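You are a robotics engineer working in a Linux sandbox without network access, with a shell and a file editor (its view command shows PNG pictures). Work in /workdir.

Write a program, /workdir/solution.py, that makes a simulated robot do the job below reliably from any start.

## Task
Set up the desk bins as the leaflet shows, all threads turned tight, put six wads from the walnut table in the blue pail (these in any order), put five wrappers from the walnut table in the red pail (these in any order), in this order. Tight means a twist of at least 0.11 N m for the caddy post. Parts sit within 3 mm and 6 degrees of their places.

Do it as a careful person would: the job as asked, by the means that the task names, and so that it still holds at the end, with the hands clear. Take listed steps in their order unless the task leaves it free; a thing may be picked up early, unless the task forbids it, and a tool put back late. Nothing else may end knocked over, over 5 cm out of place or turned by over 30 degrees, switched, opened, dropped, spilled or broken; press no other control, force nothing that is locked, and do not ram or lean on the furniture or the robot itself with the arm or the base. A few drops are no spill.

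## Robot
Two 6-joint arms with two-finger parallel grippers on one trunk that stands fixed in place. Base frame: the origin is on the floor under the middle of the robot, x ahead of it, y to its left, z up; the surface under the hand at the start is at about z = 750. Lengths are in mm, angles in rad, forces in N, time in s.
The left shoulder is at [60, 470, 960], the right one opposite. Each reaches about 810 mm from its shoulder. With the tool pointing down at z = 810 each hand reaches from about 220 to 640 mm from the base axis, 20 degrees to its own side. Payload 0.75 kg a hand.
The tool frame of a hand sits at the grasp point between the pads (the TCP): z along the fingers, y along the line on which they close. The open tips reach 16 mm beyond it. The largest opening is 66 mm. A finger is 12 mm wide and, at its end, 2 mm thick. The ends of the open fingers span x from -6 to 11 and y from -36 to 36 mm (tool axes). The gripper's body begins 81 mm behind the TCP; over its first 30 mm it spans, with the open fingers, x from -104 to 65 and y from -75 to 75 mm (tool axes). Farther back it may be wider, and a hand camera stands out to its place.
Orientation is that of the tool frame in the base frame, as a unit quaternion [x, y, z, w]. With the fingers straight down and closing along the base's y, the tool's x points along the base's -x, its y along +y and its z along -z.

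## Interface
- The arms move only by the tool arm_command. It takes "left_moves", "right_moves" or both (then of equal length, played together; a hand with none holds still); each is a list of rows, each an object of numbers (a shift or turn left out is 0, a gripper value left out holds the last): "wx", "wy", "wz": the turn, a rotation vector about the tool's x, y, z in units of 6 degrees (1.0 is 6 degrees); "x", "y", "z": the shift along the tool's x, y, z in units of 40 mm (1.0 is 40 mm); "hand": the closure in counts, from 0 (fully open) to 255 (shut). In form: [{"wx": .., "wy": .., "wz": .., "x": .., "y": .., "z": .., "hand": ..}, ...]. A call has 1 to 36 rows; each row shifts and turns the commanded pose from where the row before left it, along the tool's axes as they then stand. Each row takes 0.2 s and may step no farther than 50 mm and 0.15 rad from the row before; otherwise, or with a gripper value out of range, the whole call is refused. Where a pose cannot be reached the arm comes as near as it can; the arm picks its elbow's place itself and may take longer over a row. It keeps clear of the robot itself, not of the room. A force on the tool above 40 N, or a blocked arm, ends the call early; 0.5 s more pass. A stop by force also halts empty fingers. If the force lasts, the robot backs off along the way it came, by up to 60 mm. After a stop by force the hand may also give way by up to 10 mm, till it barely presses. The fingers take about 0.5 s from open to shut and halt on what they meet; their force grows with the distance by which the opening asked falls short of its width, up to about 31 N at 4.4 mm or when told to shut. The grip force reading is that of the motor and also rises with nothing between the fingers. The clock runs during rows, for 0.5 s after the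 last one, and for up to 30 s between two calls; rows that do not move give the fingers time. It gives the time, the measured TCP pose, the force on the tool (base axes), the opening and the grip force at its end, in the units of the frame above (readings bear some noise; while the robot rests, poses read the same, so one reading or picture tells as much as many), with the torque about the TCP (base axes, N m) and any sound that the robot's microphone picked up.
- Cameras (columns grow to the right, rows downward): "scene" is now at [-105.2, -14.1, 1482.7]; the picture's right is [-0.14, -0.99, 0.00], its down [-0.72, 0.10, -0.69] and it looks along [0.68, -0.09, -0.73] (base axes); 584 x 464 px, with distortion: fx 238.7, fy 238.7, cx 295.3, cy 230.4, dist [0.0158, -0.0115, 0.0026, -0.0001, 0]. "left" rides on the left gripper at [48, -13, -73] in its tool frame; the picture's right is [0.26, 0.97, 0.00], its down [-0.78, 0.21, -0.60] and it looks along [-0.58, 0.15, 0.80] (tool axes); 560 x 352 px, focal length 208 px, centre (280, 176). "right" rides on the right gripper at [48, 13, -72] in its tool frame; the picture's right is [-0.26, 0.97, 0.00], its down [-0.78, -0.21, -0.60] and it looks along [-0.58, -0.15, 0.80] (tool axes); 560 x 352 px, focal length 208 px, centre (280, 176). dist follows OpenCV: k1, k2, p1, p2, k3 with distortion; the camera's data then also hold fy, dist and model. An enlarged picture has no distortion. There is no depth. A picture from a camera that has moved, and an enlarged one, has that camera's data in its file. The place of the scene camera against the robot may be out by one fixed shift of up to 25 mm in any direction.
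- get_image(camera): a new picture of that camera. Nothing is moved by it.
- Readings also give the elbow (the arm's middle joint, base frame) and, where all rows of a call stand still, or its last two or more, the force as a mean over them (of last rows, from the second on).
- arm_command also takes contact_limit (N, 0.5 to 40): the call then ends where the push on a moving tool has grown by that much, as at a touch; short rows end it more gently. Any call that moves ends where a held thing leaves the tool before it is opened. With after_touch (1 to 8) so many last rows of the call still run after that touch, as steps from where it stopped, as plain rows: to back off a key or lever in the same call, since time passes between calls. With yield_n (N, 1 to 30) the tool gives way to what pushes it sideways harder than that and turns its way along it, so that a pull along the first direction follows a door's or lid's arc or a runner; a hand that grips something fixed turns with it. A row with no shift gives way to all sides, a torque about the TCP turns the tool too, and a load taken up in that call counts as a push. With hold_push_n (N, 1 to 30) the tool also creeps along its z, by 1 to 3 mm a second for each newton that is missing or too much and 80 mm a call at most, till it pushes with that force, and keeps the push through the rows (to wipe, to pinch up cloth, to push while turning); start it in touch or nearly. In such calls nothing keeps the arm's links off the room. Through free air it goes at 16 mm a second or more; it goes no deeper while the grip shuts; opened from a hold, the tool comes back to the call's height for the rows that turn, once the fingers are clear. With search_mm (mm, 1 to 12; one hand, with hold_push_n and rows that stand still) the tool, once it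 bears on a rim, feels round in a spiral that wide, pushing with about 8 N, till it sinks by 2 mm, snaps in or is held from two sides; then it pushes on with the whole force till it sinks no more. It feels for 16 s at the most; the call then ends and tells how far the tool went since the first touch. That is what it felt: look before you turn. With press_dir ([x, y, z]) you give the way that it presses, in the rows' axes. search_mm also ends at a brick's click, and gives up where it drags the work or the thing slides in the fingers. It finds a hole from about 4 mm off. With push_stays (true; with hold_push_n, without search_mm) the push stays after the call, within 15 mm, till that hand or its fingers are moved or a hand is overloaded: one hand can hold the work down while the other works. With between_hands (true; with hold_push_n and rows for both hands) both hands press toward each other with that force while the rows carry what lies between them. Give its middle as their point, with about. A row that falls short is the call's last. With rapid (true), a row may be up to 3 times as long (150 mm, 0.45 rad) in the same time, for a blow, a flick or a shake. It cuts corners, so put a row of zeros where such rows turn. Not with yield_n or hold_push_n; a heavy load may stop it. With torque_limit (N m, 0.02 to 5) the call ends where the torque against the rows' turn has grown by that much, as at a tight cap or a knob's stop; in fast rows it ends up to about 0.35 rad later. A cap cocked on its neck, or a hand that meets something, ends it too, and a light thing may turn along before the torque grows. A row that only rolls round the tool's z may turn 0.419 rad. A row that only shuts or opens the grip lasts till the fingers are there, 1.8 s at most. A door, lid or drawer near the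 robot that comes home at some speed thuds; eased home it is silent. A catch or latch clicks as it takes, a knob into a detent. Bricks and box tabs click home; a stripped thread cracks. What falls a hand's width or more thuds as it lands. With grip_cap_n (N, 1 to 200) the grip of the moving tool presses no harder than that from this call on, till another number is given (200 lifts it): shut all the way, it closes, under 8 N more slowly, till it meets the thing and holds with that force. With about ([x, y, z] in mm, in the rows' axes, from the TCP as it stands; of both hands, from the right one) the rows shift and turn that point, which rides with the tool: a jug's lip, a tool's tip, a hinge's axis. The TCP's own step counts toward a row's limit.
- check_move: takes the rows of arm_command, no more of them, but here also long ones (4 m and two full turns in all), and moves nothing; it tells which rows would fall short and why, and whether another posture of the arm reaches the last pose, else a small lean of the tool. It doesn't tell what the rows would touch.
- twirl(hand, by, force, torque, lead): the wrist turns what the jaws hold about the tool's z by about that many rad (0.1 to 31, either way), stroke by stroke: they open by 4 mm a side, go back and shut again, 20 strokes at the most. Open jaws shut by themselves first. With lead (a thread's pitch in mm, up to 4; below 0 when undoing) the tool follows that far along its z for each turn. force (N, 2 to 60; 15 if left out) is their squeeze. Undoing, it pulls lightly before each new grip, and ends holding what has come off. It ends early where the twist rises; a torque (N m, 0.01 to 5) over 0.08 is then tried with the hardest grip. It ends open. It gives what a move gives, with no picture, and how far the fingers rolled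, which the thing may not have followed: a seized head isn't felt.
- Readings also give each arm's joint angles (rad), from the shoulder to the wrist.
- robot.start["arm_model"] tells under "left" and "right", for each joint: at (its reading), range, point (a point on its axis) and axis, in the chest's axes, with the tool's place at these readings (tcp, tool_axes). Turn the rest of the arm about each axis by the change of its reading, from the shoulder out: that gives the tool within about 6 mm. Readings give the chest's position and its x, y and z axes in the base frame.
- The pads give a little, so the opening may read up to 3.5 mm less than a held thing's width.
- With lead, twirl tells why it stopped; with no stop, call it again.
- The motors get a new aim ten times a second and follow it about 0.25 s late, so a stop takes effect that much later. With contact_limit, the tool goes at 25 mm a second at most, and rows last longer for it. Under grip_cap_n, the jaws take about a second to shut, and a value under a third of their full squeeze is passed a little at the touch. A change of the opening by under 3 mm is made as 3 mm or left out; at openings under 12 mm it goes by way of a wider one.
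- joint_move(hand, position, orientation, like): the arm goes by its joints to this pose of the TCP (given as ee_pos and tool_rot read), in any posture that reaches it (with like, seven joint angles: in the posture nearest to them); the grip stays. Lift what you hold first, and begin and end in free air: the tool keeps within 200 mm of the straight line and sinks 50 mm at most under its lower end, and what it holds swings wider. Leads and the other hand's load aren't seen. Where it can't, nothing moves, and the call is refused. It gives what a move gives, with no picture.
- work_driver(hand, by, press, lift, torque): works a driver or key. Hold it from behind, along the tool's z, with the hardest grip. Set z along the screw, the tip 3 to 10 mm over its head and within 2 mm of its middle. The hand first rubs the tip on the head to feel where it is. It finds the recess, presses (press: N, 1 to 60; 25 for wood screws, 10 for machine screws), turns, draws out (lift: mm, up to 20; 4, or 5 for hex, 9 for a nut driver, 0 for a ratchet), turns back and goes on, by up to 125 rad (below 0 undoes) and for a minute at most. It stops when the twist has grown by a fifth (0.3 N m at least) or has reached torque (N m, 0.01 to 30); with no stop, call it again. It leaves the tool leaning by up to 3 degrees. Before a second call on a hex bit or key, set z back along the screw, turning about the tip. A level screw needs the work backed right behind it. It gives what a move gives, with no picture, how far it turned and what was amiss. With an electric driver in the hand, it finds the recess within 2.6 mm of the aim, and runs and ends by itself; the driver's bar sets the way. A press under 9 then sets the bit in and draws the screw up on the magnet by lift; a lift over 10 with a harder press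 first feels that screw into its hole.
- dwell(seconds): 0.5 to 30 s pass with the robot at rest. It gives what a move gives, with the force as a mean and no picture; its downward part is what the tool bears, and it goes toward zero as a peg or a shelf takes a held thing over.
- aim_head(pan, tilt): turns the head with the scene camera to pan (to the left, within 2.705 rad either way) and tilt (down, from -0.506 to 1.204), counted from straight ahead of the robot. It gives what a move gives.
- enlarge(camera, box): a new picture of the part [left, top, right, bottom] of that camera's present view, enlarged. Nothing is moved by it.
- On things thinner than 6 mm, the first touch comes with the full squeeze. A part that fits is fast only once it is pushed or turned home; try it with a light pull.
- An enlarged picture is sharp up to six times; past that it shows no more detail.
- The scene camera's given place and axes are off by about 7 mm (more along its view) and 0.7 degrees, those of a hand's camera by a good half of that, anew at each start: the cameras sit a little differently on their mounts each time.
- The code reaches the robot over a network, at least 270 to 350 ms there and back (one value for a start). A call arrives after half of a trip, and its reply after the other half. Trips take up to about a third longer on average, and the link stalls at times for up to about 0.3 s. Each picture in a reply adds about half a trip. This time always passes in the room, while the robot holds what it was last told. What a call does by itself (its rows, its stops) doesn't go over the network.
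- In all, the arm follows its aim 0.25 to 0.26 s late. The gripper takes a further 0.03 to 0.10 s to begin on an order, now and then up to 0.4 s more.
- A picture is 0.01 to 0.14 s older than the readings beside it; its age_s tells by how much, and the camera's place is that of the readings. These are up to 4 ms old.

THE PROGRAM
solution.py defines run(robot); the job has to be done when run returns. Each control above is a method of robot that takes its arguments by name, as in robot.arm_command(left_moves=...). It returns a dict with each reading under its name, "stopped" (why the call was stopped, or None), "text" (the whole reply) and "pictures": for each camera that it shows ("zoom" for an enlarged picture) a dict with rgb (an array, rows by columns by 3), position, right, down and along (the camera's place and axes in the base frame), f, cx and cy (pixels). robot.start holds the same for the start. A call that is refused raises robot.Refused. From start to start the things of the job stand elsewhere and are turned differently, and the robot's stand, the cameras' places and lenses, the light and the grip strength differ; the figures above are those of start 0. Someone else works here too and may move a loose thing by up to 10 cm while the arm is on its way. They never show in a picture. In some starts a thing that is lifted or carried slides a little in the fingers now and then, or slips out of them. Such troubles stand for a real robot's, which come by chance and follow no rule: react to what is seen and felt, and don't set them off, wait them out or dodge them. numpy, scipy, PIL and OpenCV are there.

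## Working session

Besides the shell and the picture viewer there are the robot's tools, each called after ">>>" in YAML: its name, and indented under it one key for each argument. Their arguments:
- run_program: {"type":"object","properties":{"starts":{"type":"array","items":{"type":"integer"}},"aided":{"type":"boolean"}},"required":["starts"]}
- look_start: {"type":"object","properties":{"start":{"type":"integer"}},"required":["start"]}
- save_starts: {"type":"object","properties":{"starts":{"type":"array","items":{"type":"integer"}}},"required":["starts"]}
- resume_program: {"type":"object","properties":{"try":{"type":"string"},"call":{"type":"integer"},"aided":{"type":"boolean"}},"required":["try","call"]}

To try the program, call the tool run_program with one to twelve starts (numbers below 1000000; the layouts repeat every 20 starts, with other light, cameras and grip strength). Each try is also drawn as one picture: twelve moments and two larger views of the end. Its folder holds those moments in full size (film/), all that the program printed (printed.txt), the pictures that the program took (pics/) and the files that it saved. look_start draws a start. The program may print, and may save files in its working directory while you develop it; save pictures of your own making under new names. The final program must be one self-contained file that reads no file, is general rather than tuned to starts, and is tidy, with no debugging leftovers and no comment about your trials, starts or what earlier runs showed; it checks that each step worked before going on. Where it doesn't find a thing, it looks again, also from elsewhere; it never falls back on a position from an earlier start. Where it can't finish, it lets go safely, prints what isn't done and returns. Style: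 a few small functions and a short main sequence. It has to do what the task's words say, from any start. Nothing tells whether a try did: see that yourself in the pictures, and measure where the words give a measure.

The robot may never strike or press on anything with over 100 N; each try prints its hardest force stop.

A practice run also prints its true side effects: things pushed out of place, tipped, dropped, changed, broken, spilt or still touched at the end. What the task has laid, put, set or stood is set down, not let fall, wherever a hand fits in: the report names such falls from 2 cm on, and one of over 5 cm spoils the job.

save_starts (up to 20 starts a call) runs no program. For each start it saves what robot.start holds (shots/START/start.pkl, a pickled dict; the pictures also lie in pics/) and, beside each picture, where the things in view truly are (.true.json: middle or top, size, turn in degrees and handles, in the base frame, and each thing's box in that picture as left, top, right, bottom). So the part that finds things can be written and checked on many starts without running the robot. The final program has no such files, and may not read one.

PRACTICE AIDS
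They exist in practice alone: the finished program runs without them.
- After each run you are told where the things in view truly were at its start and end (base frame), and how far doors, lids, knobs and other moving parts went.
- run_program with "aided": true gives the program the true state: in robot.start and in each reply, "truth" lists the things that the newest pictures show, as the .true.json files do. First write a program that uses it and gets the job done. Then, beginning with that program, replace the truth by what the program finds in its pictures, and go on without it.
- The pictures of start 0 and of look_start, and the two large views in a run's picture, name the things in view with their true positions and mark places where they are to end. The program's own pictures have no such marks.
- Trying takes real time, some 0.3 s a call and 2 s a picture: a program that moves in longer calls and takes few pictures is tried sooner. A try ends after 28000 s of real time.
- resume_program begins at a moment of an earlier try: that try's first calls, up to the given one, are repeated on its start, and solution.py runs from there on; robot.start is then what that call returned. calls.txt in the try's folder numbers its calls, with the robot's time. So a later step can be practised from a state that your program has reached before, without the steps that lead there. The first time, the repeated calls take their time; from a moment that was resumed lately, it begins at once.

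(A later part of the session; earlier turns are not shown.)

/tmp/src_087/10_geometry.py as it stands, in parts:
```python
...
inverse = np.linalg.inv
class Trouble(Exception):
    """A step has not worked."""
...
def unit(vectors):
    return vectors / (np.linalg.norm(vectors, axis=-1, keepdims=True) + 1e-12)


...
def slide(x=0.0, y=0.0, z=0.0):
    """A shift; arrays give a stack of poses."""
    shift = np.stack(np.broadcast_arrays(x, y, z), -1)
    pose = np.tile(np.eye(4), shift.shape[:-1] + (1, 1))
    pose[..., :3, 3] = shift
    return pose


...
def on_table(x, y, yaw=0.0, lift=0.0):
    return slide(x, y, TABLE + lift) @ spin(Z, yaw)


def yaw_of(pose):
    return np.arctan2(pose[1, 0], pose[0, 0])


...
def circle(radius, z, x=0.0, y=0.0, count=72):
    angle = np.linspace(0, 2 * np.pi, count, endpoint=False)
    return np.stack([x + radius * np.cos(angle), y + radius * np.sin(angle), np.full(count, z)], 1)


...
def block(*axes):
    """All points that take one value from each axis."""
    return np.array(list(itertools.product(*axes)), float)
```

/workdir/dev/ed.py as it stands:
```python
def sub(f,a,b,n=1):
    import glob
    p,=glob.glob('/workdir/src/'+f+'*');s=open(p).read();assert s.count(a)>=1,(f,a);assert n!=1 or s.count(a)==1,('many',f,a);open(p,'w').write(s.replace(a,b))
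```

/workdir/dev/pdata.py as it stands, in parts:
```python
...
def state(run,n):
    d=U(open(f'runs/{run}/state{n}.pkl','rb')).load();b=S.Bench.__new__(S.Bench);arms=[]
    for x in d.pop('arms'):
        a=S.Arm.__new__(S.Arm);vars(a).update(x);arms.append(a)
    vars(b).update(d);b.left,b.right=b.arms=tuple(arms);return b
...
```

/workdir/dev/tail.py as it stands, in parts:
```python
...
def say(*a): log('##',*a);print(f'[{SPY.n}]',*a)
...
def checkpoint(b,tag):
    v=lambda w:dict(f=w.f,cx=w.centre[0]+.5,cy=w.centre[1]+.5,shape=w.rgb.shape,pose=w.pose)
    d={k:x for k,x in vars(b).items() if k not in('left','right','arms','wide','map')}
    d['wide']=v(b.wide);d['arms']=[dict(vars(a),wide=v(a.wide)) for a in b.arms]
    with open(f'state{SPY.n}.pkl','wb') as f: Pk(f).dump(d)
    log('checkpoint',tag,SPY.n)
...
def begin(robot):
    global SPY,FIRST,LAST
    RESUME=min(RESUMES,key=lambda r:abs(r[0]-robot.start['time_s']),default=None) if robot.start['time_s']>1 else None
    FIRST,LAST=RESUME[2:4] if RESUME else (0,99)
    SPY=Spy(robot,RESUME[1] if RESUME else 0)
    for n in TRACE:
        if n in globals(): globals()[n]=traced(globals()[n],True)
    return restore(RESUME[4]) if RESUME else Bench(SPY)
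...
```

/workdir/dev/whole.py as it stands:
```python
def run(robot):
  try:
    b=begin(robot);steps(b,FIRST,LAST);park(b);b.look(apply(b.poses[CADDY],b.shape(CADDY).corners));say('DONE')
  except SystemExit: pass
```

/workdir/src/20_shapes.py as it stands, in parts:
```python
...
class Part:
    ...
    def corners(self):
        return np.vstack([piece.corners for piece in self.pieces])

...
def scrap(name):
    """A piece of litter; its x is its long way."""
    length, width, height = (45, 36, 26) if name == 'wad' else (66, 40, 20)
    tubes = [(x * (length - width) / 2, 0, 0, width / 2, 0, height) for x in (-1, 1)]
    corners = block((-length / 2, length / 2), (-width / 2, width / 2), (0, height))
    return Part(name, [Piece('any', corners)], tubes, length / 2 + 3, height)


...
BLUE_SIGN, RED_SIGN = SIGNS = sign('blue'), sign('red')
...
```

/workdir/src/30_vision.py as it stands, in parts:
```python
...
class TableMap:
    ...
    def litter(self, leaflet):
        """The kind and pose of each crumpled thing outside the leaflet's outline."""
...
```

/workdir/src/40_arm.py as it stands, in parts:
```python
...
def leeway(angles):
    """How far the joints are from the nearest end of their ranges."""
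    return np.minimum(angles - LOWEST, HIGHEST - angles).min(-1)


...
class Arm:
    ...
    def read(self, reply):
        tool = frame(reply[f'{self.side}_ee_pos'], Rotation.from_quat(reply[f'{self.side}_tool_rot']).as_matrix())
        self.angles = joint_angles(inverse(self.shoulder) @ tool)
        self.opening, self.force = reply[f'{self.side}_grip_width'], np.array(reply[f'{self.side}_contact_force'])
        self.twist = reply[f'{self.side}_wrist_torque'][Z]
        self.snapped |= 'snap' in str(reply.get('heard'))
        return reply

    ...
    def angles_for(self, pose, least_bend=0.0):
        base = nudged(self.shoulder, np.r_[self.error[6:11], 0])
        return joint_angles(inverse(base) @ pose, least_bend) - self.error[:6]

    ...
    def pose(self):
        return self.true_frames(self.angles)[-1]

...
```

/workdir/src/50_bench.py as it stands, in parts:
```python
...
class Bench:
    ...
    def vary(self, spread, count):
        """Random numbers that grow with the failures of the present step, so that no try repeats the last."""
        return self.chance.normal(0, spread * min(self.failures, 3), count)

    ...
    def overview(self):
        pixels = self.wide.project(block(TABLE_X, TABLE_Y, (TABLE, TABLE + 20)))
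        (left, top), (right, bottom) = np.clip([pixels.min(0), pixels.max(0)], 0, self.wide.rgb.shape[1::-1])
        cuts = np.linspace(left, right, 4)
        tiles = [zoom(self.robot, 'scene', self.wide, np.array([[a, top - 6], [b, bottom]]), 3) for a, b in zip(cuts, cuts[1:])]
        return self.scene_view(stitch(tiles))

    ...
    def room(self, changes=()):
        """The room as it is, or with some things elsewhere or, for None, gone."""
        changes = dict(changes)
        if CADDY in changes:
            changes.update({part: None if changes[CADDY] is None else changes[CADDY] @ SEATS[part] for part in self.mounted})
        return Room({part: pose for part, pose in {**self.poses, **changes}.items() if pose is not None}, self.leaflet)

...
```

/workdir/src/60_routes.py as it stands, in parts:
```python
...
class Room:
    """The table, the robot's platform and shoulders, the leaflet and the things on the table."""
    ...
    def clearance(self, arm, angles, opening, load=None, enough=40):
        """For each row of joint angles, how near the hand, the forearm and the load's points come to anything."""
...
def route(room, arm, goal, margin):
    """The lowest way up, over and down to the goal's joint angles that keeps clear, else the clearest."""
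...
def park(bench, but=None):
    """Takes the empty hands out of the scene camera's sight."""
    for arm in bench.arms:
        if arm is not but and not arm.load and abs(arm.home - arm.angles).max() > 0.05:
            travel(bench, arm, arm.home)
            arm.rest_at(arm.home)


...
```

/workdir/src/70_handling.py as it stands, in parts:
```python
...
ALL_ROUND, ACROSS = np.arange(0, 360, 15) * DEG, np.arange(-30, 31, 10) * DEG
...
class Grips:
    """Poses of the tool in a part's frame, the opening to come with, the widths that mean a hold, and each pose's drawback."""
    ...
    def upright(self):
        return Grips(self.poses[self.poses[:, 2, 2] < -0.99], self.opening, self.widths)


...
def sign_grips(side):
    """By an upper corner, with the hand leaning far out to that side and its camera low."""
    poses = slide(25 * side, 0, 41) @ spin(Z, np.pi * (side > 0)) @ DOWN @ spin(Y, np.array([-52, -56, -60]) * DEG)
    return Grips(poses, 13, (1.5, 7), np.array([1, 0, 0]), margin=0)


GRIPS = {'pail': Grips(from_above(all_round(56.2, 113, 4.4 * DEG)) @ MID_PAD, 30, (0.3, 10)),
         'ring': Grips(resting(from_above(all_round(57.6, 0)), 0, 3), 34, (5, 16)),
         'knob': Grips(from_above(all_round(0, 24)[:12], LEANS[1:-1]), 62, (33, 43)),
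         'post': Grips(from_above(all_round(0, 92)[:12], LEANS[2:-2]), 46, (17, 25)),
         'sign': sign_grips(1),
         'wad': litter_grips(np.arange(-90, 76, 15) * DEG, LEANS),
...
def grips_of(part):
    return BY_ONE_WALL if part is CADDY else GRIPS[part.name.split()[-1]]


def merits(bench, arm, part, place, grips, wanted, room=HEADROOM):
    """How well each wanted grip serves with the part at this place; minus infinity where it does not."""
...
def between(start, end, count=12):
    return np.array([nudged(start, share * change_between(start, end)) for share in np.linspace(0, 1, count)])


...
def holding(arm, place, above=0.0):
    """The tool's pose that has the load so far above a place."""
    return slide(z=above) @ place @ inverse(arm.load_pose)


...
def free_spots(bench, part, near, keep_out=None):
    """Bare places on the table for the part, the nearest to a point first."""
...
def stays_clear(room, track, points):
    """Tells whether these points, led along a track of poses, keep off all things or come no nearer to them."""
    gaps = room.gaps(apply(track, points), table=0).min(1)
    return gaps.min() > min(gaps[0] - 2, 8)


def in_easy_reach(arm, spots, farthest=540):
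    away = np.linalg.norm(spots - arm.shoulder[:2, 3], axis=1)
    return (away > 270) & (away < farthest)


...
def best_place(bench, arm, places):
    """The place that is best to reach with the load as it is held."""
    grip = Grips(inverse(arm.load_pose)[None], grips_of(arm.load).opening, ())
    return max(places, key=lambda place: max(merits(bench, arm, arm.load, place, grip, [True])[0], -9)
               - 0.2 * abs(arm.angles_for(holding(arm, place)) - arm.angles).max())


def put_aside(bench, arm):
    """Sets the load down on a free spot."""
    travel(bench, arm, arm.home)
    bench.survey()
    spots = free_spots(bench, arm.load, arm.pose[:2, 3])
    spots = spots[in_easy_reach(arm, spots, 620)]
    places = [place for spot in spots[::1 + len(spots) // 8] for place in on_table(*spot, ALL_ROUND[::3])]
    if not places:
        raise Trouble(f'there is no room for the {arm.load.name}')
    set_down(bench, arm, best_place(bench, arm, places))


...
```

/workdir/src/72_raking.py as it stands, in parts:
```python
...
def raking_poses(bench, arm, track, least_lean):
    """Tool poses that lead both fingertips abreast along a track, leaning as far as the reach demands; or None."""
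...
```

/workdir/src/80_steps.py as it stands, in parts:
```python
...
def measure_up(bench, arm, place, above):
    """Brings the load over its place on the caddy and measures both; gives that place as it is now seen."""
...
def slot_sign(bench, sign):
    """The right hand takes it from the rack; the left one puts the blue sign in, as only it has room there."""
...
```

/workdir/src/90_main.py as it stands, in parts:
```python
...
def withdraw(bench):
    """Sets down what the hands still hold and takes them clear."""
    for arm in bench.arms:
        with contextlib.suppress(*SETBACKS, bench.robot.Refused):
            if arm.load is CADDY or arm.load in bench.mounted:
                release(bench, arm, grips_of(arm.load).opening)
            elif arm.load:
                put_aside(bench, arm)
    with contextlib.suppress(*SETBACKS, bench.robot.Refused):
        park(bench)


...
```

```bash
cd /workdir && W=390 dev/pic.py 090_start161:907,909,913,921,1161,1182,1184,1198 4; sed -n '/^class View/,/^def stitch/p' src/30_vision.py
```

```text
class View:
    """A picture and the pose of its camera; hidden marks the pixels that show the robot's fingers."""

    def __init__(self, picture, pose):
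        self.rgb = cv2.GaussianBlur(picture['rgb'].astype(np.float32), (0, 0), 0.9)
        self.hsv = cv2.cvtColor(self.rgb, cv2.COLOR_RGB2HSV)
        self.f, self.centre, self.pose = picture['f'], np.array([picture['cx'], picture['cy']]) - 0.5, pose
        self.hidden = np.zeros(self.rgb.shape[:2], np.uint8)
        self.masks = {}

    def project(self, points):
        local = (points - self.pose[:3, 3]) @ self.pose[:3, :3]
        return self.centre + self.f * local[..., :2] / np.maximum(local[..., 2:], 5)

    def at_height(self, pixels, z):
        ray = np.insert((np.asarray(pixels) - self.centre) / self.f, 2, 1, axis=-1) @ self.pose[:3, :3].T
        return self.pose[:3, 3] + ray * (z - self.pose[2, 3]) / np.minimum(ray[..., 2:], -0.05)

    def scale(self, points):
        """Pixels to the mm."""
        return self.f / np.maximum((points - self.pose[:3, 3]) @ self.pose[:3, 2], 5)

    def mask(self, colour):
        if colour not in self.masks:
            hue, saturation, value = cv2.split(self.hsv)
            if colour == 'any':
                mask = value >= 0
            elif colour in ('grey', 'lit'):  # no warmer than the robot's own black
                warmth = (self.rgb[..., 0] - self.rgb[..., 2] - 1) / (value + 0.01)
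                mask = (saturation < 0.42) & (warmth < np.clip(np.median(np.r_[warmth[self.hidden > 0], 0]), 0.08, 0.3))
            else:
                middle, spread, least = HUES[colour]
                mask = (abs((hue - middle + 180) % 360 - 180) < spread) & (saturation > least) & (value > 14)
            self.masks[colour] = (mask & (self.hidden == 0)).astype(np.uint8)
        return self.masks[colour]

    def cover(self, points, image=None, value=1):
        """Paints the convex hull of the points."""
        image = np.zeros_like(self.hidden) if image is None else image
        hull = cv2.convexHull(np.clip(self.project(points) * 16, -1e6, 1e6).round().astype(np.int32))
        return cv2.fillConvexPoly(image, hull, value, shift=4)

    def silhouette(self, part, pose, colour=None, above=0):
        image = np.zeros_like(self.hidden)
        for piece in (piece for piece in part.pieces if piece.colour != 'lit'):
            area = self.cover(apply(pose, piece.above(above)))
            if piece.window is not None:
                area &= self.cover(apply(pose, piece.window))
            image[area > 0] = not piece.hole and colour in (None, piece.colour)
        return image


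def sample(image, pixels, outside=0):
    pixels = pixels.astype(np.float32)
    return cv2.remap(image, pixels[..., 0], pixels[..., 1], cv2.INTER_LINEAR, borderValue=outside)


def depth_in(hull, pixels):
    """How far the pixels lie inside a convex polygon."""
    along = unit(np.roll(hull, -1, 0) - hull)
    inward = np.stack([-along[:, 1], along[:, 0]], 1)
    return (pixels @ inward.T - (hull * inward).sum(1)).min(1)


def hull_of(view, points):
    pixels = view.project(points)
    order = cv2.convexHull(pixels.astype(np.float32), returnPoints=False)[:, 0]
    return order, pixels[order]


def outline(view, part, pose):
    """For each piece: its colour, the points on its visible outline and their outward normals in the picture."""
    hulls = {piece: hull_of(view, apply(pose, piece.corners)) for piece in part.pieces}
    for index, (piece, (order, hull)) in enumerate(hulls.items()):
        steps = np.roll(hull, -1, 0) - hull
        ends = np.cumsum(np.linalg.norm(steps, axis=1))
        places = np.interp(np.linspace(0, ends[-1], int(np.clip(ends[-1] / 5, 24, 160)), endpoint=False),
                           np.r_[0, ends], np.arange(len(ends) + 1))
        side = places.astype(int)
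        corners = piece.corners[order]
        points = corners[side] + (np.roll(corners, -1, 0) - corners)[side] * (places - side)[:, None]
        normals = unit(np.stack([steps[side, 1], -steps[side, 0]], 1))
        pixels = view.project(apply(pose, points))
        seen = points[:, 2] >= part.sunk
        if piece.window is None:
            covers = [cover for other, (_, cover) in hulls.items() if other is not piece and other.window is None]
        else:
            seen &= depth_in(hull_of(view, apply(pose, piece.window))[1], pixels) > 2
            covers = [hull_of(view, apply(pose, other.above(points[0, 2])))[1] for other in part.pieces[index:]
                      if other.window is None and other.corners[:, 2].max() > points[0, 2] + 1]
        for cover in covers:
            seen &= depth_in(cover, pixels) < -1
        if seen.any() and piece.colour != 'cover':
            yield piece.colour, points[seen], normals[seen] * (-1 if piece.hole else 1)


def find_edges(view, colour, pixels, normals, reach):
    """Seeks the edge of a colour along each normal; gives where it is, whether it was found, and whether it is in view."""
    offsets = np.arange(-reach - 3, reach + 3.1, 0.5)
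    line = pixels[:, None] + normals[:, None] * offsets[:, None]
    across = 1.5 * np.stack([-normals[:, 1], normals[:, 0]], 1)[:, None]
    rgb = sum(sample(view.rgb, line + k * across) for k in (-1, 0, 1)) / 3
    steps, inside = rgb[:, 5:-7] - rgb[:, 7:-5], sample(view.mask(colour).astype(np.float32), line)
    slope = steps.mean(2) if colour == 'lit' else np.linalg.norm(steps, axis=2)
    apart = 1 if colour == 'lit' else 1 - 0.8 * inside[:, 12:]
    free = sample((view.hidden == 0).astype(np.float32), line) > 0.99
    free = free[:, :-12] & free[:, 12:] & free[:, 6:-6]
    offsets = offsets[6:-6]
    score = slope * inside[:, :-12] * apart * free * np.exp(-0.5 * (offsets / reach) ** 2)
    score = score[:, 1:-1] * (slope[:, 1:-1] >= np.maximum(slope[:, :-2], slope[:, 2:]))
    best, rows = score.argmax(1) + 1, np.arange(len(pixels))
    before, peak, after = (slope[rows, best + k] for k in (-1, 0, 1))
    offset = offsets[best] + 0.25 * (before - after) / np.minimum(before - 2 * peak + after, -1e-6)
    return pixels + normals * offset[:, None], score.max(1) > 0.5, free[:, len(offsets) // 2]


def fit(sights, guess, spread, reaches=(7, 4, 2, 1.2), edges=outline):
    """Draws the outline of a shape onto the edges in the pictures; sights are pairs of a view and the shape.

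    Gives the pose and the share of the visible outline that lies on an edge.
    """
    pose, share = guess, 0.0
    if getattr(sights[0][1], 'round', False):
        spread = np.r_[spread[:5], 1e-5]
    for reach in reaches:
        matches, in_view = [], 0
        for view, shape in sights:
            for colour, points, normals in edges(view, shape, pose):
                placed = apply(pose, points)
                span = float(np.clip(reach * np.median(view.scale(placed)), 2, 40))
                targets, found, free = find_edges(view, colour, view.project(placed), normals, span)
                matches.append((view, points[found], normals[found], targets[found], span))
                in_view += free.sum()
        for _ in range(4):
            normal, gradient, close = np.diag(spread ** -2.0), change_between(pose, guess) / spread ** 2, 0
            for view, points, normals, targets, span in matches:
                placed = apply(pose, points)
                pixels, scale = view.project(placed), view.scale(placed)
                miss = ((targets - pixels) * normals).sum(1)
                outward = -((pixels - view.centre) * normals).sum(1) / view.f
                pull = np.column_stack([normals, outward]) @ view.pose[:3, :3].T * scale[:, None]
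                rows = np.hstack([pull, np.cross(placed - pose[:3, 3], pull)])
                weight = 0.3 / (1 + (miss / max(0.7, span / 4)) ** 2)
                normal += rows.T @ (rows * weight[:, None])
                gradient += rows.T @ (weight * miss)
                close += (abs(miss) < np.maximum(1.2, 0.7 * scale)).sum()
            pose = nudged(pose, np.linalg.solve(normal, gradient))
            share = close / max(in_view, 30)
    return pose, share


def best_shift(view, part, pose, slack):
    """Slides the part's silhouette over the mask of its colour; gives the best score and the pose there."""
    middle = apply(pose, [0, 0, part.height / 2])
    margin = int(np.clip(5 * view.scale(middle), 2, 12))
    shape, whole = view.silhouette(part, pose, part.colour, part.sunk), view.silhouette(part, pose, part.colour)
    around = cv2.dilate(shape, np.ones((2 * margin + 1,) * 2, np.uint8))
    if shape.sum() < 20:
        return -1.0, pose
    x, y, width, height = cv2.boundingRect(around)
    around &= 1 - whole
    template = (shape / shape.sum() - 0.7 * around / max(around.sum(), 1))[y:y + height, x:x + width]
    pad = int(slack * view.scale(middle)) + 1
    mask = np.pad(view.mask(part.colour), pad)[y:y + height + 2 * pad, x:x + width + 2 * pad]
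    scores = cv2.matchTemplate(mask.astype(np.float32), template.astype(np.float32), cv2.TM_CCORR)
    _, score, _, peak = cv2.minMaxLoc(scores)
    moved = view.at_height(view.project(middle) + np.array(peak) - pad, middle[2])
    return score, slide(*(moved - middle)) @ pose


def blobs(view, mask, z, least_area):
    """The middles, at height z, of the mask's patches that are at least so large (mm^2)."""
    _, _, stats, middles = cv2.connectedComponentsWithStats(mask)
    points = view.at_height(middles[1:], z)
    return points[stats[1:, cv2.CC_STAT_AREA] > least_area * view.scale(points) ** 2]


def search(view, part, guesses, slack):
    """The best match of a part near any of the guessed poses, and its score."""
    score, pose = max((best_shift(view, part, guess, slack) for guess in guesses), key=lambda found: found[0], default=(-1, None))
    return (score, pose) if pose is None else best_shift(view, part, pose, 15)


def match(view, part, guess):
    """The pose of a part that is at the guess or near it; else None."""
    pose, share = fit([(view, part)], guess, ON_TABLE)
    if share < 0.6:
        fits = [fit([(view, part)], start, STANDING) for start in (guess, search(view, part, [guess], 35)[1])]
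        pose, share = max(fits, key=lambda found: found[1])
    return pose if share > 0.5 else None


def find_owl(view, pose):
    """The pose of a pail with the yaw that its owl shows; None where the owl does not face the camera."""
    facing = on_table(*pose[:2, 3], np.arctan2(*(view.pose - pose)[1::-1, 3]) + np.pi / 2, pose[2, 3] - TABLE)
    degrees, z = np.meshgrid(np.arange(-75, 75.1, 0.5), np.arange(31, 97.0))
    wall = (48.8 + 0.077 * z)[..., None] * np.stack([np.sin(degrees * DEG), -np.cos(degrees * DEG), 0 * z], -1)
    rgb = sample(view.rgb, view.project(apply(facing, wall + z[..., None] * [0, 0, 1])))
    pattern = np.zeros(z.shape, np.float32)
    for middle, height, half_width, half_height, pale in OWL:
        pattern[np.hypot((degrees - middle) / half_width, (z - height) / half_height) < 1] = pale
    pattern = cv2.GaussianBlur(pattern, (0, 0), 1.5)[5:-5, abs(degrees[0] + 5) < 18.1]
    scores = cv2.matchTemplate(rgb[..., :2].min(2), pattern, cv2.TM_CCOEFF_NORMED).max(0)
    return facing @ spin(Z, (degrees[0, scores.argmax()] + 23) * DEG) if scores.max() > 0.6 else None


def stitch(tiles):
```

View /tmp/m.png

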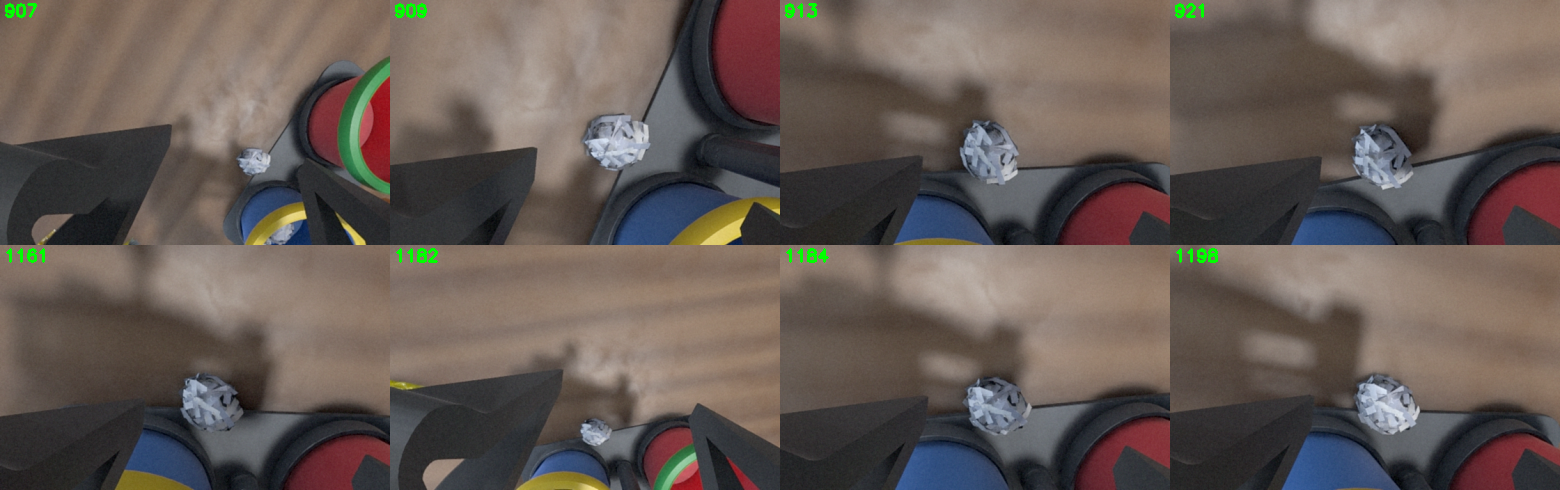

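```bash
cd /workdir && cat > /tmp/r.py <<'E'
exec(open('/workdir/dev/pdata.py').read())
import time,types,itertools
from multiprocessing import Pool
b=state('090_start161',960)
piece=b.litter('wad')[0]
def job(a):
    x,y=a;out=[]
    b.poses[piece]=start=S.on_table(x,y,1.8)
    kit=S.Room(b.kit(),b.leaflet)
    for lean,(beside,gap,height) in itertools.product((25*S.DEG,42*S.DEG),((0,5,15),(0,-1,15),(0,-11,15),(0,-11,18),(0,-22,18),(0,-22,24))):
        ok=[]
        for h in range(-90,91,15):
            end=S.on_table(x+130*np.cos(h*S.DEG),y+130*np.sin(h*S.DEG),1.8)
            track=S.between(start,end,6)
            if not S.stays_clear(kit,track,S.circle(piece.radius,10,count=12)): continue
            back=S.unit((track[0]-track[-1])[:3,3])
            behind=back*(np.linalg.norm(back@start[:3,:3]*piece.corners.max(0))+gap)
            for arm in b.arms:
                if S.raking_poses(b,arm,S.slide(*behind[:2],height)@track,lean) is not None: ok.append(f'{h}{arm.side[0]}')
        out.append(f'{x},{y} lean {lean/S.DEG:.0f} gap {gap} h {height}: {ok}')
    return out
with Pool(2) as P:
    for o in P.map(job,[(425,27),(415,10),(410,-3),(440,60)]): print(*o,sep='\n')
E
time python3 /tmp/r.py
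```

```text
425,27 lean 25 gap 5 h 15: []
425,27 lean 25 gap -1 h 15: []
425,27 lean 25 gap -11 h 15: []
425,27 lean 25 gap -11 h 18: []
425,27 lean 25 gap -22 h 18: []
425,27 lean 25 gap -22 h 24: []
425,27 lean 42 gap 5 h 15: []
425,27 lean 42 gap -1 h 15: []
425,27 lean 42 gap -11 h 15: []
425,27 lean 42 gap -11 h 18: []
425,27 lean 42 gap -22 h 18: []
425,27 lean 42 gap -22 h 24: []
415,10 lean 25 gap 5 h 15: []
415,10 lean 25 gap -1 h 15: []
415,10 lean 25 gap -11 h 15: []
415,10 lean 25 gap -11 h 18: []
415,10 lean 25 gap -22 h 18: []
415,10 lean 25 gap -22 h 24: []
415,10 lean 42 gap 5 h 15: []
415,10 lean 42 gap -1 h 15: []
415,10 lean 42 gap -11 h 15: []
415,10 lean 42 gap -11 h 18: []
415,10 lean 42 gap -22 h 18: []
415,10 lean 42 gap -22 h 24: []
410,-3 lean 25 gap 5 h 15: []
410,-3 lean 25 gap -1 h 15: []
410,-3 lean 25 gap -11 h 15: []
410,-3 lean 25 gap -11 h 18: []
410,-3 lean 25 gap -22 h 18: []
410,-3 lean 25 gap -22 h 24: []
410,-3 lean 42 gap 5 h 15: []
410,-3 lean 42 gap -1 h 15: []
410,-3 lean 42 gap -11 h 15: []
410,-3 lean 42 gap -11 h 18: []
410,-3 lean 42 gap -22 h 18: []
410,-3 lean 42 gap -22 h 24: []
440,60 lean 25 gap 5 h 15: []
440,60 lean 25 gap -1 h 15: []
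440,60 lean 25 gap -11 h 15: []
440,60 lean 25 gap -11 h 18: []
440,60 lean 25 gap -22 h 18: ['30l', '45l']
440,60 lean 25 gap -22 h 24: ['30l', '45l']
440,60 lean 42 gap 5 h 15: []
440,60 lean 42 gap -1 h 15: []
440,60 lean 42 gap -11 h 15: ['30l', '45l', '60l', '75l', '90l']
440,60 lean 42 gap -11 h 18: ['30l', '45l', '60l', '75l', '90l']
440,60 lean 42 gap -22 h 18: ['30l', '45l', '60l', '75l', '90l']
440,60 lean 42 gap -22 h 24: ['30l', '45l', '60l', '75l', '90l']
real	0m11.726s
user	0m22.583s
sys	0m0.208s
```

```bash
cd /workdir && grep -n "checkpoint" runs/090_start158/trace.txt | sed -n 14,20p; tail -5 runs/087_start158/printed.txt | cut -c1-300; tail -22 runs/087_start158/calls.txt | cut -c1-200
```

```text
933:[652] checkpoint trouble 652
1008:[720] checkpoint lay the green ring on 720
1027:[732] checkpoint snap the green ring home 732
1037:[736] checkpoint check the owls 736
1091:[773] checkpoint put the red sign in 773
1177:[832] checkpoint put the blue sign in 832
1185:[834] checkpoint check the owls again 834
Stopped, as row 1 steps farther than a row can; nothing moved. Not done: put the blue sign in; check the owls again; put wad 1 in the blue pail; put wad 2 in the blue pail; put wad 3 in the blue pail; put wad 4 in the blue pail; put wad 5 in the blue pail; put wad 6 in the blue pail; check for stray
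1076 1771.7 s enlarge
1077 1772.5 s enlarge
1078 1778.6 s arm_command
1079 1779.7 s arm_command
1080 1785.0 s arm_command
1081 1785.4 s enlarge
1082 1785.8 s enlarge
1083 1786.3 s enlarge
1084 1787.0 s enlarge
1085 1787.7 s enlarge
1086 1793.9 s arm_command
1087 1794.2 s enlarge
1088 1794.7 s enlarge
1089 1795.4 s enlarge
1090 1795.9 s enlarge
1091 1797.2 s arm_command
1092 1803.0 s arm_command
1093 1803.4 s enlarge
1094 1803.9 s enlarge
1095 1804.4 s enlarge
1096 1805.1 s enlarge
1097 1805.8 s enlarge
```

```bash
cd /workdir && cat > /tmp/r.py <<'E'
exec(open('/workdir/dev/pdata.py').read())
import time,types,itertools
def case(run,n,side,part,grip):
    b=state(run,n);arm=getattr(b,side)
    b.mounted.discard(part);b.poses.pop(part,None)
    arm.load,arm.load_pose,arm.angles,arm.opening=part,S.inverse(grip),arm.home,4
    b.map=types.SimpleNamespace(bare_spots=lambda r:S.block(np.arange(230,720,21),np.arange(-600,600,21)))
    spots=S.free_spots(b,arm.load,arm.pose[:2,3]);spots=spots[S.in_easy_reach(arm,spots,620)]
    places=[place for spot in spots[::1+len(spots)//8] for place in S.on_table(*spot,S.ALL_ROUND[::3])]
    g=S.Grips(S.inverse(arm.load_pose)[None],S.grips_of(part).opening,())
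    print(part.name,len(spots),len(places),sum(np.isfinite(S.merits(b,arm,part,p,g,[True])[0]) for p in places))
    p=S.best_place(b,arm,places);a=arm.angles_for(S.holding(arm,p,22));print(p[:3,3],S.yaw_of(p),a,S.leeway(a),b.room().clearance(arm,arm.angles_for(S.holding(arm,p)),4))
    try: S.route(b.room(),arm,a,22);print('route ok')
    except S.Trouble as e: print(e)
case('090_start158',832,'left',S.BLUE_SIGN,S.sign_grips(-1).poses[0])
case('090_start158',773,'right',S.RED_SIGN,S.sign_grips(1).poses[0])
case('090_start158',773,'right',S.POST,S.GRIPS['post'].upright().poses[0])
case('090_start158',773,'left',S.scrap('wad'),S.GRIPS['wad'].upright().poses[0])
E
time python3 /tmp/r.py
```

```text
blue sign 243 64 34
[545. 387. 750.] -1.5707963267948968 [ 0.2  1.   1.3 -0.9  1.3  2.3] 0.39403741461730546 [30.1]
route ok
red sign 180 64 20
[ 650. -495.  750.] -2.356194490192345 [-0.3  1.   1.2  1.3  0.9 -1.9] 0.3832118991206701 [30.1]
route ok
post 271 64 50
[ 377. -369.  750.] 0.0 [0.3 0.3 1.9 0.1 0.9 0.3] 0.6904017582102202 [40.]
route ok
wad 263 64 45
[503. 450. 750.] 0.7853981633974483 [-0.1  0.7  1.5  0.1  0.8  0.8] 0.5691832588201088 [12.5]
route ok
real	0m1.802s
user	0m1.936s
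sys	0m0.051s
```

```bash
cd /workdir && cat runs/087_start158/printed.txt | cut -c1-150; grep -n "refus" -i runs/087_start158/calls.txt | tail -3; W=520 dev/pic.py 087_start158:1093,1094,1095,1096,1097,f011 3
```

```text
Stopped, as row 1 steps farther than a row can; nothing moved. Not done: put the blue sign in; check the owls again; put wad 1 in the blue pail; put w
```

View /tmp/m.png

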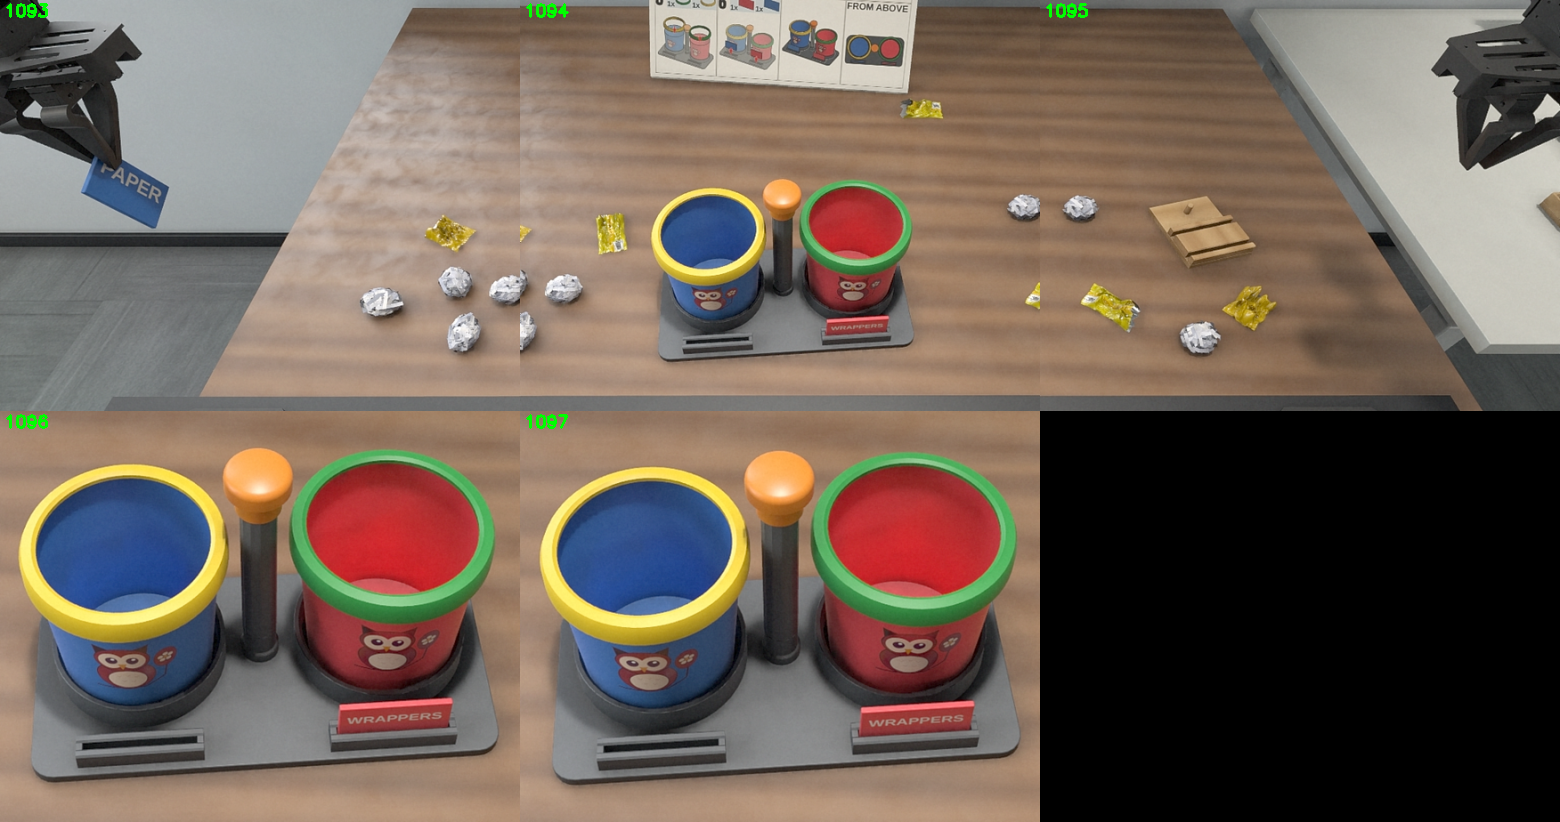

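```bash
cd /workdir && cat dev/build.py && cat > dev/wd.py <<'E'


def run(robot):
    global stand_in
    b=begin(robot)
    def stand_in(bench,arm,places,*a):
        measure_up(bench,arm,places[0],40)
        raise Trouble('forced')
    try: slot_sign(b,BLUE_SIGN)
    except Trouble as e: say(e)
    try: put_aside(b,b.left)
    except Exception: say(traceback.format_exc()[-900:])
    checkpoint(b,'end');park(b);b.overview()
E
python3 dev/build.py dev/wd.py 090_start158:773:16
```

```text
#!/usr/bin/env python3
# build.py [experiment.py [RUN:STATE[:FIRST[:LAST]] ...]]
import sys,glob,base64,zlib,re
s=''.join(open(f).read() for f in sorted(glob.glob('/workdir/src/*.py')))
if len(sys.argv)>1:
    R=[]
    for a in sys.argv[2:]:
        run,n,first,last=(a.split(':')+['0','99'][len(a.split(':'))-2:])
        t=[float(l.split()[1]) for l in open(f'/workdir/runs/{run}/calls.txt') if l.split()[0]==n][0]
        R.append((t,int(n),int(first),int(last),base64.b64encode(zlib.compress(open(f'/workdir/runs/{run}/state{n}.pkl','rb').read())).decode()))
    s+=open('/workdir/dev/tail.py').read()+f'RESUMES={R!r}\n'+open(sys.argv[1]).read()
open('/workdir/solution.py','w').write(s.rstrip()+'\n');compile(s,'s','exec')
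```

>>> resume_program:
  try: "090_start158"
  call: 773

```text
start 158: the program ran to its end; ended at 1381 s after 58 calls; force stops 0; side effects: none; picture: runs/091_start158/film.png
truly, at the start (base frame, mm): bin caddy middle [560.0, -64.0, 765.0], turned -92.0 degrees; blue pail middle [631.0, 234.0, 810.0], turned 83.0 degrees; blue sign middle [445.0, -480.0, 779.0], turned -77.0 degrees; red pail middle [595.0, -305.0, 810.0], turned -90.0 degrees; red sign middle [411.0, -487.0, 779.0], turned -77.0 degrees; caddy post middle [480.0, -472.0, 834.0], turned 103.0 degrees; carrying knob middle [519.0, 252.0, 767.0], turned -67.0 degrees; yellow pail ring middle [619.0, 456.0, 758.0], turned 49.0 degrees; green pail ring middle [597.0, -489.0, 758.0], turned -82.0 degrees; wad middle [426.0, 99.0, 763.0], turned -164.0 degrees; wad middle [433.0, -66.0, 763.0], turned 93.0 degrees; wad middle [362.0, 340.0, 762.0], turned 40.0 degrees; wad middle [283.0, -421.0, 762.0], turned -67.0 degrees; wad middle [298.0, 70.0, 761.0], turned 0.0 degrees; wad middle [482.0, -326.0, 763.0], turned 105.0 degrees; wrapper middle [512.0, 158.0, 760.0], turned 11.0 degrees
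truly, at the end (base frame, mm): bin caddy middle [341.0, -2.0, 765.0], turned -92.0 degrees; blue pail middle [359.0, 77.0, 818.0], turned -94.0 degrees; blue sign middle [648.0, 501.0, 771.0], turned -45.0 degrees; red pail middle [353.0, -81.0, 818.0], turned -93.0 degrees; red sign middle [278.0, -79.0, 779.0], turned -92.0 degrees; caddy post middle [355.0, -2.0, 842.0], turned 180.0 degrees; carrying knob middle [355.0, -2.0, 923.0], turned -129.0 degrees; yellow pail ring middle [359.0, 77.0, 874.0], turned -40.0 degrees; green pail ring middle [353.0, -81.0, 874.0], turned -137.0 degrees; wad middle [294.0, 313.0, 761.0], turned 0.0 degrees; blue pail top [359.0, 77.0, 762.0], turned -94.0 degrees; wad middle [355.0, 272.0, 763.0], turned -75.0 degrees; wad middle [326.0, 424.0, 763.0], turned 91.0 degrees; wad middle [283.0, -421.0, 762.0], turned -67.0 degrees; wad middle [362.0, 340.0, 762.0], turned 40.0 degrees; wad middle [482.0, -326.0, 763.0], turned 105.0 degrees
[812] forced
```

```bash
cd /workdir && python3 - <<'E'
exec(open('dev/ed.py').read())
sub('90','''    """Sets down what the hands still hold and takes them clear."""
    for arm in bench.arms:''','''    """Sets down what the hands still hold and takes them clear."""
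    for bench.failures, arm in itertools.product(range(4), bench.arms):''')
sub('70','spots = free_spots(bench, arm.load, arm.pose[:2, 3])','spots = free_spots(bench, arm.load, arm.pose[:2, 3] + bench.vary(60, 2))')
E
python3 dev/build.py dev/whole.py
```

```text
(no output)
```

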